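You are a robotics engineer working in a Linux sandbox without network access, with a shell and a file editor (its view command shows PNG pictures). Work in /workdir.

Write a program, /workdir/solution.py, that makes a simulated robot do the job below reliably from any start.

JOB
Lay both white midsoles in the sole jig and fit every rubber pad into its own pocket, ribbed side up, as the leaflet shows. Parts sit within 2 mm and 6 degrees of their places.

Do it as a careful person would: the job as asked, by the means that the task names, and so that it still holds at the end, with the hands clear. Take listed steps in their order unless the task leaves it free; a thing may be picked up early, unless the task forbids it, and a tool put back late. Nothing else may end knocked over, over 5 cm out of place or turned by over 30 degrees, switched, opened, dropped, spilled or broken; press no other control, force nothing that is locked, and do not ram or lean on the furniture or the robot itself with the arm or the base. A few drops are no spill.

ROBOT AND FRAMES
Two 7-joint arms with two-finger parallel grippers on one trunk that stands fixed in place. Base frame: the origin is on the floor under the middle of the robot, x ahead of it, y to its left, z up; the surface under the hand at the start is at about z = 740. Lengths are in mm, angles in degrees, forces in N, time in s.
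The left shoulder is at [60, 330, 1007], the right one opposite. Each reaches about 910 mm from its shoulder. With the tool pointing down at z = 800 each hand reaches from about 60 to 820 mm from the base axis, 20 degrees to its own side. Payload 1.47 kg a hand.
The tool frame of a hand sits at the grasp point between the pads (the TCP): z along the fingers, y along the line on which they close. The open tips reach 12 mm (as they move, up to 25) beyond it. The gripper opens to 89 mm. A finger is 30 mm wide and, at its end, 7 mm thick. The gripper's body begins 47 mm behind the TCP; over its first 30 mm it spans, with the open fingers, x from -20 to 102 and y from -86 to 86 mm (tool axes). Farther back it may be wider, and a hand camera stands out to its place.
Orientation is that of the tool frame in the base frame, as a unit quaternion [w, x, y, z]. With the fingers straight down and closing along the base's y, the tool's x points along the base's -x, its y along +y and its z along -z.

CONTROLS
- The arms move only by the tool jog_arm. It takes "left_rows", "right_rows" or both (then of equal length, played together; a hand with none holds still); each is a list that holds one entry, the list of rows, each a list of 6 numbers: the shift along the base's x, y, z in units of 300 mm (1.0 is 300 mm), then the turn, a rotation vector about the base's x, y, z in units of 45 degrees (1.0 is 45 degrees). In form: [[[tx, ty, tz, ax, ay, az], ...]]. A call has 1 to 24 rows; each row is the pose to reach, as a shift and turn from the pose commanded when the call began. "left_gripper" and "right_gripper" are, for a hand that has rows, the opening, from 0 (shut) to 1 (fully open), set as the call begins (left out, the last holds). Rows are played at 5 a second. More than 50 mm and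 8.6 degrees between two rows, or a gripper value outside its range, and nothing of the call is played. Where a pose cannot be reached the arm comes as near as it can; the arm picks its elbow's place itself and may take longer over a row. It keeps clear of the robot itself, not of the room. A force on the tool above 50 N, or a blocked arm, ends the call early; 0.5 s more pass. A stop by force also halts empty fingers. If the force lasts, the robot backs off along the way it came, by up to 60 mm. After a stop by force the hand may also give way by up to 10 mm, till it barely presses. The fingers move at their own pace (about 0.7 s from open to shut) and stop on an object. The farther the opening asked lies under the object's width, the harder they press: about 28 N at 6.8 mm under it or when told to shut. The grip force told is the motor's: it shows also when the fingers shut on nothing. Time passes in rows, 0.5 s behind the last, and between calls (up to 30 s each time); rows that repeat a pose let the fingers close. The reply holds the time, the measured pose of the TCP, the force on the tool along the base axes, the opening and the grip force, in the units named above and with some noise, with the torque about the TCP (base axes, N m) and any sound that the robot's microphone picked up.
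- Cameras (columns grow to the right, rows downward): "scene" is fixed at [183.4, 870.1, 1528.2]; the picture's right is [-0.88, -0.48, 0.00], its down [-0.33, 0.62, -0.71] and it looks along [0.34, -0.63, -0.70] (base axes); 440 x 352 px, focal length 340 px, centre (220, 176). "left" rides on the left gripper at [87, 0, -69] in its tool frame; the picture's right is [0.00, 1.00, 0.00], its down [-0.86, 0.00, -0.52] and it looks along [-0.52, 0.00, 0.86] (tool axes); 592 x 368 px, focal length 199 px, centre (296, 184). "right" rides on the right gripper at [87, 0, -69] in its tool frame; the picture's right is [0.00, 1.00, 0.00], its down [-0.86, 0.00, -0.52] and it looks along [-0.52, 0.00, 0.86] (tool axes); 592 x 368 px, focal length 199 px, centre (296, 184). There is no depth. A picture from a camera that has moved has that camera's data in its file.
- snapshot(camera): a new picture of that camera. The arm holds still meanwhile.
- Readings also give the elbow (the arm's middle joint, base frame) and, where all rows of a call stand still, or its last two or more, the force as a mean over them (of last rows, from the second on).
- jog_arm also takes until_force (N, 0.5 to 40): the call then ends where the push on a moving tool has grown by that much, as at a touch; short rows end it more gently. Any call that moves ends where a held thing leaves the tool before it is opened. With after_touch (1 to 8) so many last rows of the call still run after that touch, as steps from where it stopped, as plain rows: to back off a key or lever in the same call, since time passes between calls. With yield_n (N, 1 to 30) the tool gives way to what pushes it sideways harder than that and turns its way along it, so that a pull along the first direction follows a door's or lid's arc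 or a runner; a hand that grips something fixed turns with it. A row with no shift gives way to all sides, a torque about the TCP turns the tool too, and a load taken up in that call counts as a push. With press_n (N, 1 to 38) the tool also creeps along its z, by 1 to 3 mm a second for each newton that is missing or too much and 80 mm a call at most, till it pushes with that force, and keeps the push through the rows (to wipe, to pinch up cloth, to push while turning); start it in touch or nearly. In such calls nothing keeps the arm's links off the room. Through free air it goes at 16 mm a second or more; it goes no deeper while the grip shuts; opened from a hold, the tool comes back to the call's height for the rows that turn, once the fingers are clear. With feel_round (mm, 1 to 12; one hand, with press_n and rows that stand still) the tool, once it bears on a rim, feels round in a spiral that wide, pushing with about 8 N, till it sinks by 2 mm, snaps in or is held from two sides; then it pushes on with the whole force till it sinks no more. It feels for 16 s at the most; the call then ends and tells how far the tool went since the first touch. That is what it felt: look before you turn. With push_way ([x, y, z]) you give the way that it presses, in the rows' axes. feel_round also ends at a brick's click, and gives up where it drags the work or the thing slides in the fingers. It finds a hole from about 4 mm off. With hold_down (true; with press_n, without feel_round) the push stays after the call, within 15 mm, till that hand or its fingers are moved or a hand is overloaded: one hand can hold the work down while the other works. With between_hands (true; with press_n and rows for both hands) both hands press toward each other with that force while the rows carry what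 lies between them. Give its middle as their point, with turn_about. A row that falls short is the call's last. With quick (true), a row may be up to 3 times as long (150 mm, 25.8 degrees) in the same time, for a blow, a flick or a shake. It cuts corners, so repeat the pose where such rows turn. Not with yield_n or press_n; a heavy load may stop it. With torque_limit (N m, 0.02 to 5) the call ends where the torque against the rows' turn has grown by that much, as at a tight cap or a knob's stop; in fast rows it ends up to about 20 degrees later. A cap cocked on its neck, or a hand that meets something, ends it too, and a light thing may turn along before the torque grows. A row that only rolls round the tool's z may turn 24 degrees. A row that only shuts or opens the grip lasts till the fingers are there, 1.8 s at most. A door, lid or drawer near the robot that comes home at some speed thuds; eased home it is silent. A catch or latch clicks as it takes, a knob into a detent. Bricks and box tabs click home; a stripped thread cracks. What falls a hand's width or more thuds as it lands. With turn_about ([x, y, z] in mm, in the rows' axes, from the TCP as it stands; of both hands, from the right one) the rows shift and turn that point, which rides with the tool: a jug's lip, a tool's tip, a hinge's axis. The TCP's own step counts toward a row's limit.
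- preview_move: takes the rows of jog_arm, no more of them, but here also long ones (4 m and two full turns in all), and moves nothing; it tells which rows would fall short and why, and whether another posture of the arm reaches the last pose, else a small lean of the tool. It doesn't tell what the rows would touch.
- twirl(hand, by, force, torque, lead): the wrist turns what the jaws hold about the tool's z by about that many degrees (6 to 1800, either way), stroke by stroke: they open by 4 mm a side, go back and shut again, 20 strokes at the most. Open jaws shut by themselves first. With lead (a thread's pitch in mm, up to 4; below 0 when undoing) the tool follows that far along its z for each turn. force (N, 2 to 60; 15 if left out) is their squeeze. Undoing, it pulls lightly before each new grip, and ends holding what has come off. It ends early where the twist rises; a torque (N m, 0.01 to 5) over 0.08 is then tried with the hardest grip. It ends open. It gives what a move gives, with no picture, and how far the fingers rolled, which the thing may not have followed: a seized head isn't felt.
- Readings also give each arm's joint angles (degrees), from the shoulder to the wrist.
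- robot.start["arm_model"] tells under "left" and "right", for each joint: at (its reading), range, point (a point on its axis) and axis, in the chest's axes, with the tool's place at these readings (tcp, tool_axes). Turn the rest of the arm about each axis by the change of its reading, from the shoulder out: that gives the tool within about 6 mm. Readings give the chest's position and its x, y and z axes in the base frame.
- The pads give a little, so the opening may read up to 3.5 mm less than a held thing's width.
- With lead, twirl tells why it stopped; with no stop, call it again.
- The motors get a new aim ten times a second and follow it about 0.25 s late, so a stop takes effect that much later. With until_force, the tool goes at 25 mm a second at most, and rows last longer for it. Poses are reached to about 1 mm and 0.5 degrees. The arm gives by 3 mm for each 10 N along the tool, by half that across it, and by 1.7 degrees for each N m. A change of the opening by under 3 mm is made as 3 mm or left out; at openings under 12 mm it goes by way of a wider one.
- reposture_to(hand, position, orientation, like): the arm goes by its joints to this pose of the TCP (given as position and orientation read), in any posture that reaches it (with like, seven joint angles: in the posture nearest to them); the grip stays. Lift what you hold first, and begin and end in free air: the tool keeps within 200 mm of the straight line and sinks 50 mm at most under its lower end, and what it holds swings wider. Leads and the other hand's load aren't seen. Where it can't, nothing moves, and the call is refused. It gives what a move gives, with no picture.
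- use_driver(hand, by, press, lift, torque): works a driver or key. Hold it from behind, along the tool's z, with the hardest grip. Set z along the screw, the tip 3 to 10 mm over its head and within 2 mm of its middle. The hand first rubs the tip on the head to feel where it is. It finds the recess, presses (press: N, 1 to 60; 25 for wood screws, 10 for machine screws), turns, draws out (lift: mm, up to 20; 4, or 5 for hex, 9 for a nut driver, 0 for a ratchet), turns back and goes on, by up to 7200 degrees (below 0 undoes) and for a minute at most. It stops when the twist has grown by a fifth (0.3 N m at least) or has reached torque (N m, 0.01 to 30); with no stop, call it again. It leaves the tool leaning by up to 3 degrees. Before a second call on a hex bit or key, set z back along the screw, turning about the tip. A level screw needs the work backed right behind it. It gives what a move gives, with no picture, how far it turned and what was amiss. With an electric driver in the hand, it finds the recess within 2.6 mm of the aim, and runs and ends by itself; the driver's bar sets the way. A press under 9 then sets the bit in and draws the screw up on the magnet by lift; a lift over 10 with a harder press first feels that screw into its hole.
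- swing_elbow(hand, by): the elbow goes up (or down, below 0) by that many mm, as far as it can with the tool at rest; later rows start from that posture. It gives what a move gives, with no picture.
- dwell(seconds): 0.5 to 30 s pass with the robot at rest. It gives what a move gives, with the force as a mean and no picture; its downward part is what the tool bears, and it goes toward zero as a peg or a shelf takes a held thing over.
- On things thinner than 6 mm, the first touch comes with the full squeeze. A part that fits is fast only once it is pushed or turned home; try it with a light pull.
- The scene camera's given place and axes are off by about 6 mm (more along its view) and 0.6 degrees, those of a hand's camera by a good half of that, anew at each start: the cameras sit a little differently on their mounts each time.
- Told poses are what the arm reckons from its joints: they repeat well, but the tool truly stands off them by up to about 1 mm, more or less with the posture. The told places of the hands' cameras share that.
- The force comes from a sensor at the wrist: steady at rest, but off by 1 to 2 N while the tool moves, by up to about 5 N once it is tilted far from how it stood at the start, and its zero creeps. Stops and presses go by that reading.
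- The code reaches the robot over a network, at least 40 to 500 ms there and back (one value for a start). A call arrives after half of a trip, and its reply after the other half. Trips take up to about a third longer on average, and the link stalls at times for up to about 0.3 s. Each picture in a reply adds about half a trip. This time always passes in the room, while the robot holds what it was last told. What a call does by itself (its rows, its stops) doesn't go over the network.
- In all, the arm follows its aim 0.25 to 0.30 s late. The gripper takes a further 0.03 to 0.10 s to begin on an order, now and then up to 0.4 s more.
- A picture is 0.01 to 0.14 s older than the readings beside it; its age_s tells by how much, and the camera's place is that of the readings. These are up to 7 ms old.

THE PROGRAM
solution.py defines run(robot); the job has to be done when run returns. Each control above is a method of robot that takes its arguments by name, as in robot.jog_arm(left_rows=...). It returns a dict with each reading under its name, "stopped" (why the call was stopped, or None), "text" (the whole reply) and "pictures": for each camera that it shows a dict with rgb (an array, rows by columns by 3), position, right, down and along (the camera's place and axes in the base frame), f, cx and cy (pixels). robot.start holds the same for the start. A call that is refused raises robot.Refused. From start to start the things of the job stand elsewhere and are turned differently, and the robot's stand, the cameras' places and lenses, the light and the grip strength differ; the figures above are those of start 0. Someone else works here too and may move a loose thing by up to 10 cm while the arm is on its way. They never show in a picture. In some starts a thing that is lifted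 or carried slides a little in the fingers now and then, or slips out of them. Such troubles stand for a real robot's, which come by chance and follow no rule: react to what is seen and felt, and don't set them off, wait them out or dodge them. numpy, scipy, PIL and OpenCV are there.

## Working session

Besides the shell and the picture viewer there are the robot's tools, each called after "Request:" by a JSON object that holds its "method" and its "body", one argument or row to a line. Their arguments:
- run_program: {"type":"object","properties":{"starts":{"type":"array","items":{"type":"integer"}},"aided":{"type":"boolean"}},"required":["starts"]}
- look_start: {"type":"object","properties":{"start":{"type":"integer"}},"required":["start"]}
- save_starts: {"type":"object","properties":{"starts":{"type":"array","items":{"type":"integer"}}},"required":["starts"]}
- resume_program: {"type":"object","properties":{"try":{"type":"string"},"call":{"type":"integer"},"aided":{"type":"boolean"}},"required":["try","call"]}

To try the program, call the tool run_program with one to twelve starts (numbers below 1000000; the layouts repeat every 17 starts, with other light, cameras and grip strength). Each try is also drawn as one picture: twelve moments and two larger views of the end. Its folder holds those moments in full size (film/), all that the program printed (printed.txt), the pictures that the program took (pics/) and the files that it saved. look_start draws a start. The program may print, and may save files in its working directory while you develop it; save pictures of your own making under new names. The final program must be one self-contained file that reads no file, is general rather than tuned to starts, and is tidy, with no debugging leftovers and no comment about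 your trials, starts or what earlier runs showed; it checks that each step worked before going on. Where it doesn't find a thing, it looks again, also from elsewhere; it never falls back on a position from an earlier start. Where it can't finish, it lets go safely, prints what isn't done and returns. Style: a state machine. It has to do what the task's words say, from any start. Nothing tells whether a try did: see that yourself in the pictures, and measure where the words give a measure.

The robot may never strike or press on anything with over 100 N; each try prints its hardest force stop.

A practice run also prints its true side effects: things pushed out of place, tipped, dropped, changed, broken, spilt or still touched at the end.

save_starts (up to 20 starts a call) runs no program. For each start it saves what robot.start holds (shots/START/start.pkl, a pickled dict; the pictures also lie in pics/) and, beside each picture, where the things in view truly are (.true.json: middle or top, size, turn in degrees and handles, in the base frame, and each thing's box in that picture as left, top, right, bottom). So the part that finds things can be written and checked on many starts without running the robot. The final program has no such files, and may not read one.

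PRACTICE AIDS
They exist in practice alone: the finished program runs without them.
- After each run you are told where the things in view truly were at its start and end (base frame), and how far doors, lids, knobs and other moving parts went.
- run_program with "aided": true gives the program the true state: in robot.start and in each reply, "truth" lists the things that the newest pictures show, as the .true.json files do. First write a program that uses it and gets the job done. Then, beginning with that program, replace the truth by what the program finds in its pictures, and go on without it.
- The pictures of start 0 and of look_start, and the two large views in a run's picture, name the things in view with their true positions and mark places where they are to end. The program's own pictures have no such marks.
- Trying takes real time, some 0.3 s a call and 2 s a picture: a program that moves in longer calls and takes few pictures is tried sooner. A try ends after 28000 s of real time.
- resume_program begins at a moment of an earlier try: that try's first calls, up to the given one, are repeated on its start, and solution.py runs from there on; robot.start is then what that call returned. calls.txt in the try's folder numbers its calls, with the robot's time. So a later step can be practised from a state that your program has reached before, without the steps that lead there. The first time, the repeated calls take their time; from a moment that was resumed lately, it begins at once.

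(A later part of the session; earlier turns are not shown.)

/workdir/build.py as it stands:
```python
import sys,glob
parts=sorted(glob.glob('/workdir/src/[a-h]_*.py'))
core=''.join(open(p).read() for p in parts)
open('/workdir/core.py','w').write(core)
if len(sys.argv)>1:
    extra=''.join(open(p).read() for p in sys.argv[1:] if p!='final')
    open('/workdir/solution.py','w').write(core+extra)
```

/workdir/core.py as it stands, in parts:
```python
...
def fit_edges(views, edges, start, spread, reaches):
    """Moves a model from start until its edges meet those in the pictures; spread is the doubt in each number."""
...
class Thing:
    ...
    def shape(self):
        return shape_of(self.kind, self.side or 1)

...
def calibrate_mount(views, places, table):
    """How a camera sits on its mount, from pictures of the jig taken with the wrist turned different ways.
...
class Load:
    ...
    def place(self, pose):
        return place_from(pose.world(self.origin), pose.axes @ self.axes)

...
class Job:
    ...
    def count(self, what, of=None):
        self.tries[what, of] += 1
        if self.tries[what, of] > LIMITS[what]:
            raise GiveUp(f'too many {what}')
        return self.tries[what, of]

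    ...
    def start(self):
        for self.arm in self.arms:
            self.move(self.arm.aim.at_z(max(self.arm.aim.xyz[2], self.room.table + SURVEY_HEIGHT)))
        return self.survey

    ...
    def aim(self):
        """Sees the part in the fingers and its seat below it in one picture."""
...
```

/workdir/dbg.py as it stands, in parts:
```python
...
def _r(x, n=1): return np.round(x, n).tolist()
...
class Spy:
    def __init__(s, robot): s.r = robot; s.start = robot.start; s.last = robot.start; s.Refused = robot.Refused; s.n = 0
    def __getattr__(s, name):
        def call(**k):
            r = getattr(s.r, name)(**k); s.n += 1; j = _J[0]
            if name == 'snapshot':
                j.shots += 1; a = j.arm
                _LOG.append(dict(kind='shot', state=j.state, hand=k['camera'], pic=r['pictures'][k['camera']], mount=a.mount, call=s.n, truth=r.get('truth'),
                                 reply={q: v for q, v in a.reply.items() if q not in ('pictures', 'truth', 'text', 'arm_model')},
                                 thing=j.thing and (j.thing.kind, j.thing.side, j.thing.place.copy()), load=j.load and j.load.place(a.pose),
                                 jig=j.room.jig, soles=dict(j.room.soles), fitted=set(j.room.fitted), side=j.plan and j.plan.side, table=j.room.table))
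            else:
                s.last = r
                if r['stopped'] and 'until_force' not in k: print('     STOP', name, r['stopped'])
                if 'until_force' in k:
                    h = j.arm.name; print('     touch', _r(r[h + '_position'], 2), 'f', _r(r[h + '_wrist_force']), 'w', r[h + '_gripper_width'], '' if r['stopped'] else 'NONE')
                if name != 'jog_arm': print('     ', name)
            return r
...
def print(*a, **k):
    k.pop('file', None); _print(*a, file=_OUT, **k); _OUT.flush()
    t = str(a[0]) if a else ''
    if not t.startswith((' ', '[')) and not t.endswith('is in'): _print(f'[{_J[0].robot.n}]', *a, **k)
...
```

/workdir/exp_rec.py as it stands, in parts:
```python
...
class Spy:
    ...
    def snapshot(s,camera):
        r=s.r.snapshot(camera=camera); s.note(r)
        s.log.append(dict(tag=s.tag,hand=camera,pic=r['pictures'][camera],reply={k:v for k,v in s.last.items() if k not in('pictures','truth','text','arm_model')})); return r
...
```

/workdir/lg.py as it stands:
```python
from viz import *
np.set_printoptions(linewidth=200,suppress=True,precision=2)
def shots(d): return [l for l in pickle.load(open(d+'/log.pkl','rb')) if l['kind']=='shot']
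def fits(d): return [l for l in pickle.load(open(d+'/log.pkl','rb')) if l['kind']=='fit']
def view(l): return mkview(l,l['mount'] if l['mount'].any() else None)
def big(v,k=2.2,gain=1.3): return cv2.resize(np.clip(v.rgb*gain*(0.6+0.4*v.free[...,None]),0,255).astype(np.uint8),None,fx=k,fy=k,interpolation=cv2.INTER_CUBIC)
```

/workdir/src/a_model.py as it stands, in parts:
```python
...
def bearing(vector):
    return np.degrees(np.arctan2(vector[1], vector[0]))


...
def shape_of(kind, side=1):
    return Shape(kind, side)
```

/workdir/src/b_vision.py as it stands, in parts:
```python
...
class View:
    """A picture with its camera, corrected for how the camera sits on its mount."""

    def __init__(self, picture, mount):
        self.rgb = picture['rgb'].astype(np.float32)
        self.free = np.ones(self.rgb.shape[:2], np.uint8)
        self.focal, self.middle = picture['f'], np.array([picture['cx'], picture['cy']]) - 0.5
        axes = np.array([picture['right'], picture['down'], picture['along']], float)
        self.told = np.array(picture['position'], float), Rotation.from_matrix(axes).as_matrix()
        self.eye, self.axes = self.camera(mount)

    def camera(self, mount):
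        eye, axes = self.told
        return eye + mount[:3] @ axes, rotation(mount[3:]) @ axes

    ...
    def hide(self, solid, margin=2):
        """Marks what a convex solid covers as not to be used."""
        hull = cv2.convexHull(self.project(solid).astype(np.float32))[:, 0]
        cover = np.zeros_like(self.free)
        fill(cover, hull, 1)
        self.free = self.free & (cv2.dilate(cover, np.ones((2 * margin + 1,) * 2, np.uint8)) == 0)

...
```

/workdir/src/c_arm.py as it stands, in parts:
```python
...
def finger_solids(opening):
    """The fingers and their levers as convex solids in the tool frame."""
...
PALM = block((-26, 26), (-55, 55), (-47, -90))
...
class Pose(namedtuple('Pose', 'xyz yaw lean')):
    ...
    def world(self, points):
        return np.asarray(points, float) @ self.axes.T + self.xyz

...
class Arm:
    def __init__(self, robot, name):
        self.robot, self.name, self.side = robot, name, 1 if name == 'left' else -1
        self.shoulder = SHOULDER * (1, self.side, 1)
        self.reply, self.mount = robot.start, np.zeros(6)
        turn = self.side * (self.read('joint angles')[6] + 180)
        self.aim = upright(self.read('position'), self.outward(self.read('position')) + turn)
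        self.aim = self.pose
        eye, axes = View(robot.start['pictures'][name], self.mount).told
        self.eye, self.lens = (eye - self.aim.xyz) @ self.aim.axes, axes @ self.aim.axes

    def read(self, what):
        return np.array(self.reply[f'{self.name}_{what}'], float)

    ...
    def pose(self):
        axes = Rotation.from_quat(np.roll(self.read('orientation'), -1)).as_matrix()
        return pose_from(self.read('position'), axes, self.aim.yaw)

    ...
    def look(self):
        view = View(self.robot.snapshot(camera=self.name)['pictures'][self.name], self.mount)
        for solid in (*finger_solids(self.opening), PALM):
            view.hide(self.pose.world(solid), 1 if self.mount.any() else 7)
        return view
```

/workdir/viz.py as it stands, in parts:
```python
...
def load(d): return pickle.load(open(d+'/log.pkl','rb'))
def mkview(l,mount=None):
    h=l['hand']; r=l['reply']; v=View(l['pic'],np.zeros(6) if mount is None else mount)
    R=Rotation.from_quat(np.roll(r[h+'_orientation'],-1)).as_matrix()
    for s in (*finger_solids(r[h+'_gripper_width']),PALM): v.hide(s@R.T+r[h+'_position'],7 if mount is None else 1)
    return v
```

```bash
cd /workdir && ls runs; sed -n 1,400p runs/014_start1/full.txt | cut -c1-200 | head -330
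```

```text
002_start1
003_start0
004_start0
005_start15
006_start15
007_start15
008_start15
009_start1
010_start1
011_start0
011_start11
011_start13
011_start14
011_start16
011_start2
011_start3
011_start4
011_start5
011_start6
011_start8
011_start9
012_start1
013_start1
014_start1
[0 t=0] start 
[2 t=2] survey 
      swing_elbow
[23 t=35] calibrate 
      swing_elbow
     touch [573.5, 10.1, 775.9] f [-0.2, 0.0, 0.3] w 0.0 
[36 t=67] calibrate 
      swing_elbow
     touch [573.3, 9.1, 776.5] f [0.3, 0.2, 0.3] w 0.0 
[50 t=96] calibrate 
[50 t=96] take_stock 
[50 t=96] choose table 739.78 jig [590.5, 9.1, 739.8, 269.9] leaflet [792.5, 7.5, 739.8, -89.0] [('sole', 1.0, [562.0, 199.0]), ('sole', 1.0, [611.0, -176.0]), ('arch', 4.3, [552.0, -280.0]), ('arch',
[50 t=96] locate 
[52 t=109] gauge_bed 
     fit fit_beds q 0.98 n 359 mis 0.05 d [0.0, -0.0, 0.0, 0.0, -0.0, -0.0]
[54 t=114] approach sole 1 at [562.5, 199.4, 739.8, 281.3] left line 0 flip 0 pitch 0 -> 1 [592.2, 63.4, 751.8, 269.9]
     fit approach q 0.99 n 534 mis 0.03 d [0.1, -0.1, 0.0, -0.0, 0.0, -0.0]
[56 t=116] grip 
     touch [545.5, 201.4, 759.8] f [-0.1, -0.1, 0.7] w 66.5 
     fit grip q 0.88 n 466 mis 0.13 d [0.2, -0.4, -0.0, 0.0, -0.0, 0.0]
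[61 t=124] carry 
[63 t=128] aim 
     fit aim q 0.88 n 465 mis 0.1 d [0.2, -0.4, -0.0, -0.2, -0.0, 0.0]
     fit fit_beds q 1.0 n 136 mis 0.03 d [0.1, 0.0, 0.0, 0.1, 0.0, -0.0]
[64 t=128] insert want [575.05, 69.75, 779.65] tilt 0 w 54.2
     touch [574.8, 70.6, 780.3] f [0.2, 0.0, 0.7] w 54.2 
[68 t=135] check 
     fit refit_sole q 1.0 n 534 mis 0.03 d [0.1, 0.5, 0.0, -0.1, 0.0, -0.0]
   verify sole 1 True 0.55 0.1
sole +1 is in
[70 t=136] choose 
[70 t=136] locate 
[72 t=139] gauge_bed 
     fit fit_beds q 1.0 n 196 mis 0.03 d [-0.1, 0.2, 0.0, -0.3, -0.0, -0.0]
[76 t=152] approach sole -1 at [611.9, -176.4, 739.8, 265.0] right line 0 flip 0 pitch 0 -> -1 [592.1, -45.1, 751.8, 270.0]
     fit approach q 0.99 n 544 mis 0.04 d [-0.6, 1.1, -0.0, -0.2, -0.0, -0.0]
[78 t=155] grip 
     touch [593.4, -179.5, 759.2] f [-0.3, -0.1, 0.2] w 66.1 
     fit grip q 0.99 n 472 mis 0.04 d [-0.1, 0.6, -0.0, 0.1, -0.0, -0.0]
[83 t=163] carry 
[85 t=166] aim 
     fit aim q 0.94 n 473 mis 0.07 d [-0.2, 0.1, 0.0, 0.1, 0.0, -0.0]
     fit refit_sole q 0.99 n 478 mis 0.06 d [-0.2, -0.4, -0.0, -0.2, -0.0, -0.0]
[86 t=166] insert want [574.83, -51.37, 780.68] tilt 0 w 54.2
     touch [575.3, -51.2, 780.1] f [0.3, -0.1, -0.1] w 54.2 
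[90 t=174] check 
     fit refit_sole q 0.99 n 545 mis 0.04 d [0.6, 0.1, -0.0, -0.0, 0.0, -0.0]
   verify sole -1 True 0.62 0.0
sole -1 is in
[92 t=175] choose 
[92 t=175] locate 
[94 t=178] approach arch 1 at [549.5, -283.5, 739.8, -58.1] right line 90 flip 0 pitch 0 -> -1 [573.5, -50.5, 764.8, 269.7]
     fit approach q 1.0 n 171 mis 0.05 d [-0.4, 0.4, -0.0, -0.1, -0.0, 0.0]
[96 t=184] grip 
     touch [548.6, -283.8, 761.6] f [-0.2, -0.1, 0.1] w 56.0 
     fit grip q 0.97 n 104 mis 0.07 d [0.2, 0.1, -0.0, 0.2, 0.0, 0.0]
[101 t=191] carry 
[103 t=195] aim 
     fit aim q 0.97 n 104 mis 0.08 d [-0.1, -0.0, -0.0, 0.0, 0.0, 0.0]
     fit refit_sole q 0.98 n 456 mis 0.05 d [-0.7, -0.0, -0.0, 0.0, 0.0, -0.0]
[104 t=195] insert want [572.64, -50.17, 794.53] tilt 0 w 42.3
     touch [573.0, -50.0, 794.1] f [0.1, 0.0, 0.2] w 42.3 
[108 t=201] check 
     fit refit_sole q 0.99 n 460 mis 0.04 d [0.3, 0.2, -0.0, 0.1, 0.0, -0.0]
     fit verify q 1.0 n 171 mis 0.02 d [-0.3, 0.4, 0.0, -0.1, -0.0, -0.0]
   verify arch -1 True 0.47 0.1
arch -1 is in
[110 t=203] choose 
[110 t=203] locate 
[113 t=210] approach arch 1 at [702.4, 307.0, 739.8, 170.1] left line 90 flip 0 pitch 0 -> 1 [573.2, 69.3, 764.8, 269.7]
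     fit approach q 1.0 n 171 mis 0.03 d [-0.0, 0.1, -0.0, 0.2, -0.0, 0.0]
[115 t=213] grip 
     touch [702.7, 307.0, 762.3] f [-0.4, 0.0, 0.6] w 56.0 
     fit grip q 0.98 n 102 mis 0.06 d [0.4, -1.4, -0.0, 0.2, 0.0, 0.0]
[120 t=221] carry 
[122 t=226] aim 
     fit aim q 0.98 n 102 mis 0.05 d [-0.2, -0.6, -0.0, 0.0, 0.0, 0.0]
     fit refit_sole q 0.96 n 424 mis 0.07 d [0.1, 0.1, 0.0, 0.2, 0.0, -0.0]
[123 t=226] insert want [571.97, 69.09, 793.57] tilt 0 w 42.3
     touch [572.3, 69.3, 798.9] f [-0.2, 0.2, 0.2] w 42.3 
     touch [571.8, 67.6, 799.1] f [-0.3, 0.1, 1.1] w 42.3 
     touch [571.5, 70.2, 794.2] f [-0.3, 0.0, 1.0] w 42.3 
[131 t=238] check 
     fit refit_sole q 0.98 n 422 mis 0.06 d [-0.7, 0.0, -0.0, 0.3, -0.0, -0.0]
     fit verify q 0.99 n 171 mis 0.02 d [-0.1, 0.4, -0.0, 0.0, -0.0, 0.0]
   verify arch 1 True 0.46 0.0
arch +1 is in
[133 t=239] choose 
[133 t=239] locate 
[135 t=242] approach heel 1 at [715.6, 204.5, 739.8, -12.8] left line 90 flip 180 pitch -8 -> 1 [515.8, 65.0, 764.8, 270.3]
     fit approach q 1.0 n 194 mis 0.04 d [0.3, 0.8, -0.0, 0.0, 0.0, -0.0]
[137 t=247] grip 
     touch [717.3, 205.4, 763.7] f [-0.2, -0.4, 0.8] w 57.7 
     fit grip q 0.94 n 117 mis 0.11 d [-0.1, 0.4, -0.0, 0.5, -0.0, -0.0]
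[142 t=254] carry 
[144 t=259] aim 
     fit aim q 0.95 n 119 mis 0.08 d [0.9, -0.4, -0.0, 0.4, 0.0, -0.0]
     fit refit_sole q 0.96 n 404 mis 0.06 d [0.4, -0.6, 0.0, -0.1, 0.0, 0.0]
[145 t=259] insert want [515.84, 63.1, 797.06] tilt 0 w 44.1
     touch [516.0, 62.9, 801.0] f [-0.1, 0.4, 0.2] w 44.1 
     touch [515.7, 63.5, 797.4] f [-0.5, 0.1, 0.9] w 44.1 
[151 t=268] check 
     fit refit_sole q 0.98 n 397 mis 0.05 d [-0.1, -0.1, 0.0, 0.1, 0.0, 0.0]
     fit verify q 1.0 n 194 mis 0.02 d [-0.2, -0.1, 0.0, -0.1, -0.0, 0.0]
   verify heel 1 True 0.21 0.1
heel +1 is in
[153 t=269] choose 
[153 t=269] locate 
[156 t=277] approach heel 1 at [764.3, -276.4, 739.8, 95.8] right line 90 flip 0 pitch 0 -> -1 [516.4, -46.2, 764.8, 269.8]
     fit approach q 0.98 n 194 mis 0.1 d [0.6, -0.4, -0.0, 0.0, 0.0, 0.0]
[159 t=284] grip 
     touch [764.4, -276.6, 761.2] f [0.0, -0.1, 0.4] w 57.7 
     fit grip q 0.95 n 116 mis 0.11 d [-0.2, -0.1, -0.0, -1.2, 0.0, 0.0]
[164 t=292] carry 
[167 t=300] aim 
     fit aim q 0.83 n 116 mis 0.18 d [0.6, 1.1, -0.0, -0.1, -0.0, 0.0]
aim: the heel has slid in the fingers
[168 t=300] recover 
[170 t=302] carry 
[172 t=305] lay_down 
     touch [400.1, -50.8, 768.6] f [0.2, 0.1, 0.0] w 44.1 
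[176 t=313] choose 
[176 t=313] locate 
[178 t=315] approach heel 1 at [399.4, -50.6, 739.8, -82.4] left line 90 flip 180 pitch 0 -> -1 [516.4, -46.2, 764.8, 269.8]
     fit approach q 1.0 n 194 mis 0.04 d [0.9, -0.6, -0.0, -0.0, 0.0, -0.0]
[181 t=323] grip 
     touch [400.6, -50.4, 761.7] f [-0.6, -0.1, 1.0] w 58.1 
     fit grip q 0.93 n 119 mis 0.1 d [0.9, -0.1, -0.0, 0.2, 0.0, -0.0]
[186 t=330] carry 
[188 t=334] aim 
     fit aim q 0.7 n 119 mis 0.22 d [-0.2, -0.0, -0.0, -0.4, 0.0, -0.0]
     fit refit_sole q 0.96 n 428 mis 0.06 d [0.5, -0.9, 0.0, 0.0, 0.0, 0.0]
[189 t=334] insert want [516.08, -46.78, 794.45] tilt 0 w 44.1
     touch [516.0, -46.8, 798.9] f [-0.2, 0.0, 1.0] w 44.1 
     touch [515.8, -46.1, 798.3] f [-0.6, 0.2, -0.2] w 44.1 
     touch [516.3, -47.4, 799.5] f [-0.2, 0.4, 0.7] w 44.1 
     touch [514.7, -47.0, 798.8] f [-0.5, 0.5, 0.9] w 44.1 
     touch [517.1, -47.4, 794.8] f [-0.8, 0.5, 1.1] w 44.1 
[201 t=352] check 
     fit refit_sole q 0.98 n 404 mis 0.04 d [-1.2, -0.4, 0.0, -0.2, 0.0, 0.0]
     fit verify q 1.0 n 194 mis 0.04 d [0.8, -0.5, -0.0, 0.2, 0.0, -0.0]
   verify heel -1 True 0.91 0.2
heel -1 is in
[203 t=353] choose 
[203 t=353] locate 
[205 t=357] approach outer 1 at [597.2, 343.6, 739.8, 61.8] left line 103.9 flip 180 pitch 0 -> 1 [620.9, 82.3, 764.8, 270.3]
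     fit approach q 0.94 n 139 mis 0.09 d [0.2, -0.8, 0.0, 0.4, 0.0, -0.0]
[208 t=365] grip 
     touch [598.3, 344.0, 764.3] f [-0.4, 0.1, 0.7] w 38.8 
     fit grip q 1.0 n 64 mis 0.03 d [0.4, 0.6, -0.0, -0.3, 0.0, -0.0]
[213 t=372] carry 
[216 t=379] aim 
     fit aim q 1.0 n 65 mis 0.04 d [0.7, -1.3, -0.0, -0.2, 0.0, -0.0]
aim: the outer has slid in the fingers
[217 t=379] recover 
[219 t=381] carry 
[221 t=384] lay_down 
     touch [619.7, 189.0, 770.0] f [-0.5, -0.2, 1.1] w 26.2 
[225 t=392] choose 
[225 t=392] locate 
[227 t=394] approach outer 1 at [619.8, 188.0, 739.8, -80.0] left line 103.9 flip 180 pitch 0 -> 1 [620.9, 82.3, 764.8, 270.3]
     fit approach q 1.0 n 139 mis 0.02 d [0.7, -0.3, -0.0, 0.1, 0.0, -0.0]
[229 t=397] grip 
     touch [621.2, 186.7, 764.5] f [-0.8, 0.2, 0.9] w 38.8 
     fit grip q 1.0 n 63 mis 0.02 d [-0.5, 0.0, -0.0, -0.4, 0.0, -0.0]
[234 t=404] carry 
[236 t=407] aim 
     fit aim q 1.0 n 64 mis 0.04 d [0.5, 0.4, -0.0, -0.1, 0.0, -0.0]
     fit refit_sole q 0.97 n 327 mis 0.04 d [0.4, 0.4, 0.0, -0.0, 0.0, 0.0]
[237 t=407] insert want [621.34, 82.49, 794.99] tilt 0 w 26.2
     touch [621.1, 82.5, 795.3] f [-0.6, 0.0, 0.5] w 26.2 
[241 t=413] check 
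     fit refit_sole q 0.98 n 329 mis 0.05 d [0.6, -0.5, 0.0, 0.0, 0.0, 0.0]
     fit verify q 1.0 n 139 mis 0.09 d [0.0, -0.2, 0.0, 0.5, -0.0, 0.0]
   verify outer 1 True 0.17 0.5
outer +1 is in
[243 t=414] choose 
[243 t=414] locate 
[245 t=417] approach outer -1 at [754.9, -11.3, 739.8, 159.1] left line -103.9 flip 180 pitch -30 -> None [680.0, -170.7, 739.8, 146.3]
     fit approach q 0.97 n 139 mis 0.12 d [0.5, -0.1, 0.0, 0.2, -0.0, 0.0]
[247 t=422] grip 
     touch [753.9, -10.0, 768.6] f [-0.7, -0.5, 0.5] w 38.8 
[251 t=428] carry 
[253 t=432] lay_down 
     touch [679.8, -169.5, 770.5] f [-0.1, -0.1, 0.8] w 25.9 
[257 t=440] choose 
[257 t=440] locate 
[259 t=442] approach outer -1 at [680.1, -170.7, 739.8, 146.5] right line -103.9 flip 180 pitch 0 -> -1 [620.4, -65.5, 764.8, 269.6]
     fit approach q 0.87 n 139 mis 0.13 d [-0.3, -0.1, -0.0, 0.1, 0.0, 0.0]
[264 t=455] grip 
     touch [680.9, -171.3, 764.1] f [0.1, -0.1, 0.5] w 38.8 
     fit grip q 1.0 n 61 mis 0.04 d [0.7, 0.9, 0.0, -0.2, 0.0, -0.0]
[269 t=462] carry 
[271 t=468] aim 
     fit aim q 0.79 n 61 mis 0.28 d [0.4, 0.6, -0.0, -0.2, 0.0, 0.0]
     fit refit_sole q 0.98 n 342 mis 0.05 d [-0.5, 1.8, -0.0, -0.1, 0.0, -0.0]
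[272 t=468] insert want [620.72, -63.18, 795.43] tilt 0 w 25.9
     touch [620.7, -62.6, 798.6] f [0.3, 0.0, -0.3] w 25.9 
     touch [620.2, -64.5, 800.0] f [0.4, 0.2, 0.2] w 25.9 
     touch [620.7, -62.3, 799.1] f [0.3, -0.3, -0.1] w 25.9 
     touch [622.2, -63.5, 795.5] f [0.3, 0.0, 0.6] w 25.9 
[282 t=484] check 
     fit refit_sole q 0.97 n 330 mis 0.06 d [1.5, 0.1, 0.0, 0.1, 0.0, -0.0]
     fit verify q 0.79 n 139 mis 0.19 d [0.7, 0.3, 0.0, -0.1, -0.0, -0.0]
   verify outer -1 True 0.75 0.1
outer -1 is in
[284 t=485] choose 
[284 t=485] locate 
[286 t=488] approach inner 1 at [618.5, -333.0, 739.8, -120.1] right line 103.9 flip 0 pitch 0 -> 1 [630.8, 45.4, 764.8, 270.3]
     fit approach q 1.0 n 145 mis 0.02 d [-0.3, 0.1, -0.0, 0.1, -0.0, 0.0]
[288 t=492] grip 
     touch [618.0, -332.1, 764.0] f [0.2, 0.3, 0.3] w 39.2 
     fit grip q 0.97 n 66 mis 0.04 d [-0.1, -0.0, -0.0, -1.0, 0.0, 0.0]
[293 t=498] carry 
[295 t=503] aim 
     fit aim q 0.97 n 66 mis 0.05 d [0.0, -0.3, -0.0, -0.3, 0.0, 0.0]
     fit refit_sole q 0.94 n 234 mis 0.1 d [-0.9, 0.7, -0.0, -0.0, 0.0, -0.0]
[296 t=503] insert want [629.48, 47.61, 794.74] tilt 0 w 25.9
     touch [629.8, 48.0, 794.8] f [0.4, 0.3, 0.1] w 25.9 
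[300 t=509] check 
     fit refit_sole q 0.95 n 265 mis 0.08 d [0.3, 0.2, 0.0, -0.0, 0.0, -0.0]
     fit verify q 0.98 n 111 mis 0.05 d [-0.2, 0.4, 0.0, 0.2, 0.0, 0.0]
   verify inner 1 True 0.47 0.2
inner +1 is in
[302 t=510] choose 
[302 t=510] locate 
[304 t=514] approach inner -1 at [442.1, 354.1, 739.8, -91.1] left line -103.9 flip 0 pitch 0 -> -1 [630.5, -26.6, 764.8, 269.6]
     fit approach q 1.0 n 145 mis 0.02 d [0.6, -1.1, -0.0, -0.1, -0.0, -0.0]
[308 t=524] grip 
     touch [442.6, 352.2, 764.5] f [-0.9, -0.1, 0.7] w 38.8 
     fit grip q 1.0 n 62 mis 0.02 d [1.1, -0.9, -0.0, -0.0, 0.0, -0.0]
[313 t=531] carry 
[315 t=536] aim 
     fit aim q 0.75 n 64 mis 0.2 d [-0.2, 0.1, 0.0, 1.3, 0.0, 0.0]
     fit refit_sole q 0.97 n 258 mis 0.05 d [0.8, -1.2, -0.0, 0.1, 0.0, 0.0]
[316 t=536] insert want [629.74, -28.57, 794.89] tilt 0 w 25.9
     touch [629.6, -28.9, 795.3] f [-0.8, 0.0, 1.1] w 25.9 
[320 t=543] check 
     fit refit_sole q 0.97 n 266 mis 0.06 d [-0.1, -0.1, 0.0, 0.1, 0.0, 0.0]
     fit verify q 0.99 n 111 mis 0.07 d [-0.3, -0.1, 0.0, -0.3, 0.0, 0.0]
   verify inner -1 True 0.3 0.3
inner -1 is in
[322 t=544] choose 
[322 t=544] locate 
[324 t=548] approach toe 1 at [363.5, 185.7, 739.8, 69.3] left line 103.9 flip 180 pitch 0 -> 1 [675.6, 64.1, 764.8, 270.2]
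     fit approach q 1.0 n 167 mis 0.02 d [0.1, 0.0, -0.0, 0.1, -0.0, -0.0]
[327 t=556] grip 
     touch [361.0, 190.6, 764.7] f [-1.2, -0.4, 0.2] w 35.7 
     fit grip q 0.99 n 78 mis 0.04 d [0.7, -0.2, -0.0, 1.5, -0.0, 0.0]
[332 t=563] carry 
[335 t=570] aim 
     fit aim q 0.96 n 81 mis 0.06 d [0.8, -1.3, -0.0, 0.4, -0.0, 0.0]
aim: the toe has slid in the fingers
[336 t=570] recover 
[338 t=573] carry 
      swing_elbow
[341 t=577] lay_down 
     touch [685.6, 186.6, 770.7] f [-0.5, -0.6, 0.9] w 22.8 
[345 t=584] choose 
[345 t=584] locate 
[347 t=586] approach toe 1 at [681.2, 187.6, 739.8, -80.6] left line 103.9 flip 180 pitch 0 -> 1 [675.6, 64.1, 764.8, 270.2]
     fit approach q 1.0 n 167 mis 0.04 d [0.4, -0.0, -0.0, -0.1, -0.0, -0.0]
[349 t=589] grip 
     touch [685.9, 184.7, 764.6] f [-0.8, -0.2, 0.9] w 35.7 
     fit grip q 0.96 n 77 mis 0.07 d [-0.1, 0.3, -0.0, 0.9, -0.0, 0.0]
[354 t=596] carry 
[356 t=600] aim 
     fit aim q 0.97 n 77 mis 0.04 d [-0.3, -0.2, -0.0, 0.3, -0.0, 0.0]
     fit refit_sole q 0.99 n 151 mis 0.04 d [1.2, -0.6, 0.0, 0.1, -0.0, 0.0]
[357 t=600] insert want [680.98, 59.28, 795.21] tilt 0 w 22.8
     touch [681.4, 58.8, 795.5] f [-0.7, -0.4, 1.2] w 22.8 
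[361 t=606] check 
     fit refit_sole q 0.96 n 163 mis 0.07 d [0.1, -0.1, 0.0, -0.0, -0.0, 0.0]
     fit verify q 1.0 n 167 mis 0.04 d [-0.0, -0.4, 0.0, -0.5, -0.0, 0.0]
   verify toe 1 True 0.39 0.5
toe +1 is in
[363 t=607] choose 
[363 t=607] locate 
[366 t=615] approach toe -1 at [890.1, -347.4, 739.8, 82.4] right line 162 flip 0 pitch -40 -> None [740.0, -270.7, 739.8, 88.5]
     fit approach q 0.99 n 167 mis 0.03 d [0.5, -0.3, -0.0, 0.3, 0.0, -0.0]
[368 t=620] grip 
     touch [892.8, -347.3, 764.1] f [0.5, 0.6, 2.8] w 67.9 
[372 t=627] carry 
      swing_elbow
[375 t=632] lay_down 
     touch [742.1, -270.1, 768.2] f [0.5, 0.3, 2.0] w 55.3 
[379 t=640] choose 
[379 t=640] locate 
      swing_elbow
[382 t=644] approach toe -1 at [739.6, -270.8, 739.8, 88.4] right line -103.9 flip 180 pitch 0 -> -1 [676.6, -45.6, 764.8, 269.8]
     fit approach q 1.0 n 167 mis 0.04 d [0.5, -0.9, -0.0, 0.0, -0.0, 0.0]
[384 t=649] grip 
     touch [735.7, -275.7, 764.1] f [0.1, -0.1, 0.8] w 35.7 
     fit grip q 0.95 n 79 mis 0.08 d [0.8, -0.2, -0.0, 0.3, -0.0, -0.0]
[389 t=656] carry 
[392 t=664] aim 
     fit aim q 0.93 n 81 mis 0.08 d [0.0, 0.3, -0.0, -1.0, -0.0, -0.0]
     fit refit_sole q 0.91 n 137 mis 0.11 d [-0.6, 1.4, 0.0, -0.1, 0.0, -0.0]
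[393 t=664] insert want [680.99, -40.79, 795.48] tilt 0 w 22.8
     touch [681.4, -40.8, 799.4] f [-0.3, -0.8, 0.8] w 22.8 
     touch [680.1, -41.9, 795.6] f [0.3, 0.1, 1.0] w 22.8 
[399 t=673] check 
     fit refit_sole q 0.95 n 160 mis 0.09 d [0.4, 0.6, 0.0, 0.1, 0.0, -0.0]
     fit verify q 0.99 n 167 mis 0.06 d [-0.4, 0.5, 0.0, -0.1, -0.0, -0.0]
   verify toe -1 True 0.62 0.1
toe -1 is in
[401 t=674] choose 
[401 t=674] locate 
[404 t=682] approach flex -1 at [767.7, 318.5, 739.8, -79.2] left line -103.9 flip 0 pitch 0 -> -1 [653.5, -43.8, 764.8, 269.8]
     fit approach q 1.0 n 208 mis 0.02 d [0.1, 0.1, -0.0, 0.1, -0.0, -0.0]
[406 t=685] grip 
     touch [768.1, 319.2, 765.1] f [-1.4, -0.7, 1.0] w 28.3 
     fit grip q 0.95 n 81 mis 0.08 d [0.6, -0.2, -0.0, -0.1, -0.0, -0.0]
[411 t=692] carry 
[413 t=696] aim 
     fit aim q 0.69 n 80 mis 0.32 d [0.2, 0.3, -0.0, -0.5, -0.0, -0.0]
     fit refit_sole q 0.99 n 136 mis 0.04 d [0.7, -1.6, 0.0, 0.0, -0.0, 0.0]
[414 t=696] insert want [654.01, -45.17, 796.86] tilt 0 w 16.1
     touch [653.9, -45.6, 800.2] f [-1.0, -0.5, 1.4] w 16.1 
[418 t=702] check 
     touch [654.7, -45.4, 799.4] f [-1.5, -0.8, 1.5] w 0.0 
     fit refit_sole q 1.0 n 120 mis 0.03 d [0.2, -0.5, 0.0, -0.0, -0.0, 0.0]
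     fit verify q 0.99 n 199 mis 0.06 d [-0.4, -0.4, 0.0, -0.1, -0.0, -0.0]
   verify flex -1 True 0.5 0.1
flex -1 is in
[424 t=710] choose 
[424 t=710] locate 
[427 t=717] approach flex 1 at [703.2, -361.0, 739.8, 22.8] right line 103.9 flip 0 pitch 0 -> None [520.0, -190.7, 739.8, 42.4]
     fit approach q 0.92 n 208 mis 0.09 d [0.2, -0.5, -0.0, -0.0, -0.0, 0.0]
[430 t=727] grip 
```

```bash
cd /workdir && cat > t14.py <<'E'
from lg import *
import sys
d=sys.argv[1]
for l in shots(d):
    h=l['hand']; r=l['reply']; R=Rotation.from_quat(np.roll(r[h+'_orientation'],-1)).as_matrix()
    p=l['pic']; e=(np.array(p['position'])-r[h+'_position'])@R
    A=np.array([p['right'],p['down'],p['along']])@R
    if l['state'] in('grip','aim'): print(l['call'],l['state'],h,e,A[0]*57.3,A[2]*57.3,p.get('age_s'))
print(p.keys())
E
python t14.py runs/014_start1 | head -50; sed -n 160,170p runs/014_start1/calls.txt | cut -c1-250
```

```text
61 grip left [ 87.11   0.47 -68.8 ] [ 0.15 57.3   0.03] [-29.72   0.05  48.99] 0.124
64 aim left [ 87.3    0.94 -69.  ] [ 0.03 57.3  -0.03] [-29.69   0.06  49.01] 0.113
83 grip right [ 86.74  -0.11 -69.82] [ 0.01 57.3  -0.01] [-29.65   0.01  49.03] 0.116
86 aim right [ 86.64  -0.36 -70.33] [ 0.12 57.3  -0.02] [-29.68   0.08  49.01] 0.118
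101 grip right [ 86.94   0.28 -69.88] [ 0.07 57.3   0.11] [-29.64  -0.06  49.04] 0.123
104 aim right [ 87.     0.08 -70.25] [ 0.08 57.3   0.08] [-29.59  -0.02  49.06] 0.125
120 grip left [ 86.99   0.6  -69.04] [ 0.13 57.3   0.02] [-29.71   0.05  48.99] 0.132
123 aim left [ 86.2    0.36 -68.99] [ 0.07 57.3   0.12] [-29.67  -0.06  49.02] 0.117
142 grip left [ 87.09   0.77 -68.85] [ 0.   57.3  -0.05] [-29.71   0.04  49.  ] 0.128
145 aim left [ 87.62  -0.21 -69.3 ] [ 0.02 57.3  -0.06] [-29.59   0.07  49.07] 0.14
164 grip right [ 86.19  -0.13 -70.21] [ 0.03 57.3  -0.08] [-29.59   0.09  49.07] 0.112
168 aim right [ 87.     0.12 -69.94] [ 0.11 57.3   0.03] [-29.59   0.03  49.07] 0.114
186 grip left [ 87.57  -0.28 -68.86] [ 0.11 57.3  -0.09] [-29.68   0.14  49.02] 0.138
189 aim left [ 87.79   0.09 -68.93] [-0.01 57.3  -0.12] [-29.69   0.1   49.01] 0.11
213 grip left [ 86.25   0.11 -68.96] [ 0.04 57.31  0.03] [-29.6   -0.01  49.06] 0.125
217 aim left [ 87.68  -0.15 -69.05] [ 0.1  57.3  -0.11] [-29.59   0.14  49.07] 0.125
234 grip left [ 87.98   0.11 -68.84] [ 0.02 57.3  -0.1 ] [-29.71   0.1   48.99] 0.134
237 aim left [ 87.63  -0.09 -69.04] [ 0.05 57.3  -0.13] [-29.64   0.14  49.04] 0.127
269 grip right [ 86.72  -0.44 -70.02] [ 0.1  57.3  -0.04] [-29.7    0.09  49.  ] 0.131
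272 aim right [ 87.11   0.19 -70.02] [ 0.06 57.3   0.11] [-29.62  -0.06  49.05] 0.141
293 grip right [ 87.07  -0.21 -69.99] [ 0.11 57.3  -0.02] [-29.66   0.07  49.02] 0.11
296 aim right [ 86.83   0.08 -70.33] [ 0.05 57.3   0.04] [-29.6   -0.01  49.06] 0.123
313 grip left [ 87.62  -0.67 -69.03] [ 0.11 57.3  -0.1 ] [-29.59   0.15  49.06] 0.139
316 aim left [ 87.67  -0.75 -68.55] [ 0.09 57.3  -0.17] [-29.66   0.19  49.03] 0.131
332 grip left [ 86.24   0.61 -68.8 ] [ 0.11 57.3   0.14] [-29.68  -0.06  49.01] 0.135
336 aim left [ 87.59  -0.16 -68.83] [ 0.08 57.3  -0.07] [-29.62   0.09  49.05] 0.128
354 grip left [ 87.55  -0.29 -68.91] [ 0.12 57.3  -0.07] [-29.65   0.13  49.03] 0.117
357 aim left [ 87.76  -0.04 -68.96] [ 0.12 57.3  -0.09] [-29.6    0.14  49.06] 0.113
389 grip right [ 86.1   -0.05 -70.25] [ 0.05 57.3  -0.08] [-29.66   0.09  49.03] 0.112
393 aim right [ 86.61   0.35 -70.34] [-0.03 57.3   0.12] [-29.64  -0.12  49.04] 0.137
411 grip left [ 87.73   0.01 -68.96] [ 0.04 57.3  -0.06] [-29.62   0.07  49.05] 0.124
414 aim left [ 87.29  -0.5  -68.87] [ 0.11 57.3  -0.  ] [-29.67   0.06  49.02] 0.113
451 grip left [ 86.22   0.53 -68.88] [ 0.12 57.3   0.04] [-29.72   0.02  48.99] 0.135
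455 aim left [ 87.63   0.09 -68.58] [ 0.05 57.3  -0.07] [-29.72   0.09  48.99] 0.119
473 grip left [ 87.66   0.19 -68.72] [ 0.07 57.3  -0.11] [-29.67   0.13  49.02] 0.128
476 aim left [ 87.73   0.19 -68.9 ] [ 0.1 57.3 -0.1] [-29.75   0.14  48.98] 0.134
dict_keys(['position', 'right', 'down', 'along', 'f', 'cx', 'cy', 'age_s', 'rgb'])
160 285.7 s jog_arm
161 288.8 s jog_arm
162 289.9 s jog_arm
163 291.5 s jog_arm
164 291.6 s snapshot
165 292.8 s jog_arm
166 297.5 s jog_arm
167 299.5 s jog_arm
168 299.6 s snapshot
169 300.9 s jog_arm
170 301.9 s jog_arm
```

```bash
cd /workdir && cat > t14.py <<'E'
from lg import *
import sys
d=sys.argv[1]
for hand in('left','right'):
  A=[];b=[];I=[]
  for l in shots(d):
    h=l['hand']
    if h!=hand: continue
    r=l['reply']; R=Rotation.from_quat(np.roll(r[h+'_orientation'],-1)).as_matrix()
    p=l['pic']; A.append(np.c_[R,np.eye(3)][:,:5]); b.append(np.array(p['position'])-r[h+'_position']); I.append((l['call'],l['state'],np.array(r[h+'_position']),round(-bearing(-R[:,0]*[1,-1,1]))))
  x=np.linalg.lstsq(np.vstack(A),np.concatenate(b),rcond=None)[0]; print(hand,x)
  for a,bb,i in list(zip(A,b,I))[:40]: print(i,bb-a@x, bb-a[:,:3]@x[:3])
E
python t14.py runs/014_start1 | head -45
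```

```text
left [ 86.84  -0.01 -68.89   0.22  -0.82]
(7, 'survey', array([ 399.8,  100.2, 1035. ]), -9) [0.01 0.17 0.11] [ 0.23 -0.64  0.11]
(9, 'survey', array([ 660.1,  100.1, 1035.1]), 4) [-0.24  0.13 -0.37] [-0.02 -0.69 -0.37]
(11, 'survey', array([ 689.9,  420.3, 1035. ]), 33) [-0.12 -0.03  0.14] [ 0.1  -0.85  0.14]
(13, 'survey', array([ 420. ,  419.7, 1034.5]), 39) [ 0.05  0.3  -0.03] [ 0.27 -0.52 -0.03]
(39, 'calibrate', array([616. ,  14.5, 871.8]), 9) [-0.11  0.12  0.15] [ 0.11 -0.69  0.15]
(41, 'calibrate', array([585. ,  36.2, 872.8]), 99) [-0.16 -0.18 -0.28] [ 0.06 -1.   -0.28]
(43, 'calibrate', array([564.6,   0.5, 872.4]), -161) [-0.12 -0.26  0.24] [ 0.1  -1.07  0.24]
(46, 'calibrate', array([599.5, -15.4, 872.2]), -71) [ 0.37  0.07 -0.01] [ 0.59 -0.74 -0.01]
(52, 'locate', array([569.1, 178.4, 859.6]), -74) [ 0.12 -0.04 -0.03] [ 0.34 -0.86 -0.03]
(54, 'gauge_bed', array([566.4,  45.2, 847.9]), -147) [-0.27 -0.15  0.08] [-0.05 -0.97  0.08]
(56, 'approach', array([545. , 202.4, 804.8]), -169) [ 0.24 -0.2   0.21] [ 0.46 -1.02  0.21]
(61, 'grip', array([544.6, 202.4, 768.3]), -169) [ 0.14  0.4  -0.09] [ 0.36 -0.42 -0.09]
(64, 'aim', array([574.4,  70.4, 813.2]), -180) [ 0.24 -0.13  0.11] [ 0.46 -0.94  0.11]
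(70, 'check', array([574.7,  69.9, 821.2]), -180) [ 0.18  0.04 -0.16] [ 0.4  -0.78 -0.16]
(72, 'locate', array([ 605.3, -187. ,  841.1]), 168) [0.15 0.12 0.2 ] [ 0.37 -0.69  0.2 ]
(113, 'locate', array([636.8, 308.3, 810.3]), 177) [-0.08 -0.19 -0.57] [ 0.14 -1.   -0.57]
(115, 'approach', array([702.6, 306.9, 807.7]), 170) [-0.14 -0.04 -0.03] [ 0.08 -0.86 -0.03]
(120, 'grip', array([702.7, 306.9, 769.2]), 170) [-0.17  0.19  0.15] [ 0.05 -0.62  0.15]
(123, 'aim', array([571.7,  68.8, 814.7]), -90) [0.14 0.16 0.1 ] [ 0.36 -0.65  0.1 ]
(133, 'check', array([571.7,  70.7, 824.2]), -90) [-0.31 -0.04 -0.12] [-0.09 -0.85 -0.12]
(135, 'locate', array([705. , 143.2, 809.3]), -100) [-0.02 -0.41  0.28] [ 0.2  -1.22  0.28]
(137, 'approach', array([716.8, 204.7, 808.9]), 167) [0.03 0.04 0.21] [ 0.25 -0.77  0.21]
(142, 'grip', array([717. , 204.8, 772.6]), 168) [-0.14  0.   -0.01] [ 0.08 -0.81 -0.01]
(145, 'aim', array([515.5,  63.2, 817.8]), 90) [-0.02  0.11  0.52] [ 0.2  -0.7   0.52]
(153, 'check', array([515.4,  64.4, 825.2]), 90) [-0.12  0.07  0.25] [ 0.1  -0.74  0.25]
(181, 'approach', array([398.9, -49.4, 806.6]), 97) [-0.09 -0.23  0.25] [ 0.13 -1.04  0.25]
(186, 'grip', array([399.5, -51.2, 769.8]), 97) [ 0.14  0.13 -0.03] [ 0.37 -0.69 -0.03]
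(189, 'aim', array([514.9, -45.5, 815.1]), 90) [-0.32 -0.14  0.04] [-0.1  -0.95  0.04]
(203, 'check', array([516.6, -46.6, 823.1]), 90) [ 0.1  -0.06  0.1 ] [ 0.32 -0.87  0.1 ]
(205, 'locate', array([596.4, 412.1, 809.1]), 91) [-0.23  0.23 -0.06] [-0.01 -0.58 -0.06]
(208, 'approach', array([598.2, 345.2, 810. ]), -104) [-0.16 -0.11  0.17] [ 0.06 -0.93  0.17]
(213, 'grip', array([597.7, 343.9, 770.1]), -104) [-0.25  0.21  0.07] [-0.03 -0.61  0.07]
(217, 'aim', array([620.8,  82.1, 816.3]), 104) [0.13 0.04 0.17] [ 0.35 -0.77  0.17]
(227, 'locate', array([600.5, 253. , 808.8]), 106) [-0.23 -0.13  0.1 ] [-0.01 -0.94  0.1 ]
(229, 'approach', array([619.6, 187.2, 810.3]), 114) [ 0.15 -0.36 -0.35] [ 0.37 -1.17 -0.35]
(234, 'grip', array([619.7, 187.3, 770.3]), 114) [ 0.15 -0.27 -0.05] [ 0.37 -1.09 -0.05]
(237, 'aim', array([620.5,  81.8, 815.4]), 105) [0.07 0.08 0.15] [ 0.29 -0.74  0.15]
(243, 'check', array([621.1,  82.3, 825.1]), 105) [0.14 0.13 0.07] [ 0.36 -0.69  0.07]
(245, 'locate', array([695. ,  18.9, 809.3]), 154) [-0.28 -0.17  0.04] [-0.06 -0.99  0.04]
(247, 'approach', array([753.2, -10.4, 814.5]), 145) [-0.09  0.38 -0.16] [ 0.13 -0.44 -0.16]
right [ 86.72   0.02 -70.09   0.1    0.32]
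(17, 'survey', array([ 400.1, -100. , 1035.2]), 9) [-0.07  0.05  0.29] [0.03 0.36 0.29]
(19, 'survey', array([ 660.1,  -99.9, 1034.9]), -4) [-0.23  0.2  -0.22] [-0.13  0.52 -0.22]
(21, 'survey', array([ 689.6, -420.4, 1035. ]), -33) [ 0.04  0.2  -0.09] [ 0.14  0.52 -0.09]
```

```bash
cd /workdir && cat > t14.py <<'E'
from lg import *
import sys
d=sys.argv[1]
S=shots(d)
def RR(l): return Rotation.from_quat(np.roll(l['reply'][l['hand']+'_orientation'],-1)).as_matrix()
for hand in('left','right'):
  L=[l for l in S if l['hand']==hand]
  l=L[0]; e=(np.array(l['pic']['position'])-l['reply'][hand+'_position'])@RR(l); A=np.array([l['pic'][k] for k in('right','down','along')])@RR(l)
  C=[l for l in L if l['state']=='calibrate']
  for mode in 0,1:
    vs=[]
    for l in C:
        l=dict(l); p=dict(l['pic'])
        if mode:
            p['position']=RR(l)@e+l['reply'][hand+'_position']; p['right'],p['down'],p['along']=A@RR(l).T
        l['pic']=p; vs.append(mkview(l))
    pl=[fit_edges([v],shape_of('jig').edges,C[0]['jig'],(9,9,6,4,.7,.7),(12,6,3,2,1.5)).place for v in vs]
    print(hand,mode,calibrate_mount(vs,pl,739.8))
print(S[0]['truth'][:3] if S[0]['truth'] else None)
for l in S:
    for t in l['truth'] or []:
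        if 'jig' in str(t.get('name','')): print(t); sys.exit()
E
python t14.py runs/014_start1 | cut -c1-300; grep -n "snapshot" lib0.py lib1.py exp_rec.py | head; cat runs/002_start1/printed.txt | head -30 | cut -c1-300
```

```text
left 0 (array([-1.75,  4.11, -0.25,  0.16,  0.12,  0.07]), array([590.49,   9.14, 739.8 , 269.92,   0.  ,   0.  ]), 0.14729774208936214)
left 1 (array([-1.23,  3.68, -0.37,  0.22,  0.05, -0.02]), array([590.63,   9.99, 739.8 , 269.93,   0.  ,   0.  ]), 0.15045905617574556)
right 0 (array([-1.53, -1.74, -0.74,  0.36, -0.02, -0.12]), array([589.95,   9.57, 739.8 , 269.76,   0.  ,   0.  ]), 0.15630141095835323)
right 1 (array([-1.51, -1.97, -0.48,  0.47, -0.  , -0.07]), array([590.14,   9.06, 739.8 , 269.83,   0.  ,   0.  ]), 0.15342176106681538)
[{'name': 'sole jig', 'centre': [590.0, 10.0, 753.0], 'size': [230.0, 250.0, 26.0], 'yaw': -90.0, 'tilt': 0, 'foot_top_z': [740.0, 766.0]}, {'name': 'midsole', 'centre': [562.0, 200.0, 749.0], 'size': [80.0, 210.0, 18.0], 'yaw': -79.0, 'tilt': 0, 'foot_top_z': [740.0, 758.0]}, {'name': 'heel pad', '
{'name': 'sole jig', 'centre': [590.0, 10.0, 753.0], 'size': [230.0, 250.0, 26.0], 'yaw': -90.0, 'tilt': 0, 'foot_top_z': [740.0, 766.0]}
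lib0.py:30:        r = s.r.snapshot(camera=h)
lib1.py:41:        r=s.r.snapshot(camera=s.h); LOG.append(dict(tag=tag,hand=s.h,pic=r['pictures'][s.h],pose=(s.last[s.h+'_position'],s.last[s.h+'_orientation']),truth=r.get('truth'),width=s.width))
exp_rec.py:15:    def snapshot(s,camera):
exp_rec.py:16:        r=s.r.snapshot(camera=camera); s.note(r)cat: runs/002_start1/printed.txt: No such file or directory
```

```bash
cd /workdir && python - <<'E'
import re
def sub(f,a,b):
    s=open(f).read(); assert s.count(a)==1,(f,a,s.count(a)); open(f,'w').write(s.replace(a,b))
sub('src/b_vision.py','''    def __init__(self, picture, mount):
''','''    def __init__(self, picture, told, mount):
''')
sub('src/b_vision.py','''        axes = np.array([picture['right'], picture['down'], picture['along']], float)
        self.told = np.array(picture['position'], float), Rotation.from_matrix(axes).as_matrix()
''','''        self.told = told
''')
sub('src/c_arm.py','''        eye, axes = View(robot.start['pictures'][name], self.mount).told
        self.eye, self.lens = (eye - self.aim.xyz) @ self.aim.axes, axes @ self.aim.axes
''','''        camera = robot.start['pictures'][name]
        axes = Rotation.from_matrix([camera['right'], camera['down'], camera['along']]).as_matrix()
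        self.eye, self.lens = (camera['position'] - self.aim.xyz) @ self.aim.axes, axes @ self.aim.axes
''')
sub('src/c_arm.py','''        view = View(self.robot.snapshot(camera=self.name)['pictures'][self.name], self.mount)
        for solid in (*finger_solids(self.opening), PALM):
            view.hide(self.pose.world(solid), 1 if self.mount.any() else 7)
''','''        picture, pose = self.robot.snapshot(camera=self.name)['pictures'][self.name], self.pose
        view = View(picture, (pose.world(self.eye), self.lens @ pose.axes.T), self.mount)
        for solid in (*finger_solids(self.opening), PALM):
            view.hide(pose.world(solid), 1 if self.mount.any() else 7)
''')
sub('viz.py','''v=View(l['pic'],np.zeros(6) if mount is None else mount)
''','''p=l['pic']
    v=View(p,l.get('told') or (np.array(p['position']),Rotation.from_matrix([p['right'],p['down'],p['along']]).as_matrix()),np.zeros(6) if mount is None else mount)
''')
sub('dbg.py',"mount=a.mount, call=s.n,","mount=a.mount, call=s.n, told=(a.pose.world(a.eye), a.lens @ a.pose.axes.T),")
sub('dbg.py','''                j.shots += 1; a = j.arm
''','''                j.shots += 1; a = j.arm
                if j.shots == 1: print('     keys', list(r))
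                if j.state in ('grip', 'aim', 'check', 'recover', 'search') and j.thing and r.get('truth'):
                    at = j.load.place(a.pose) if j.load else j.thing.place
                    ts = [t for t in r['truth'] if j.thing.kind in t['name'] and 'jig' not in t['name']]
                    if ts:
                        t = min(ts, key=lambda t: np.linalg.norm(np.array(t['centre']) - at[:3]))
                        print('     truth', t['name'], 'off', _r(np.array(t['centre']) - at[:3] - (0, 0, j.thing.shape.height / 2)), 'tilt', t['tilt'], 'z', t['foot_top_z'])
''')
E
python build.py dbg.py
```

```text
(no output)
```

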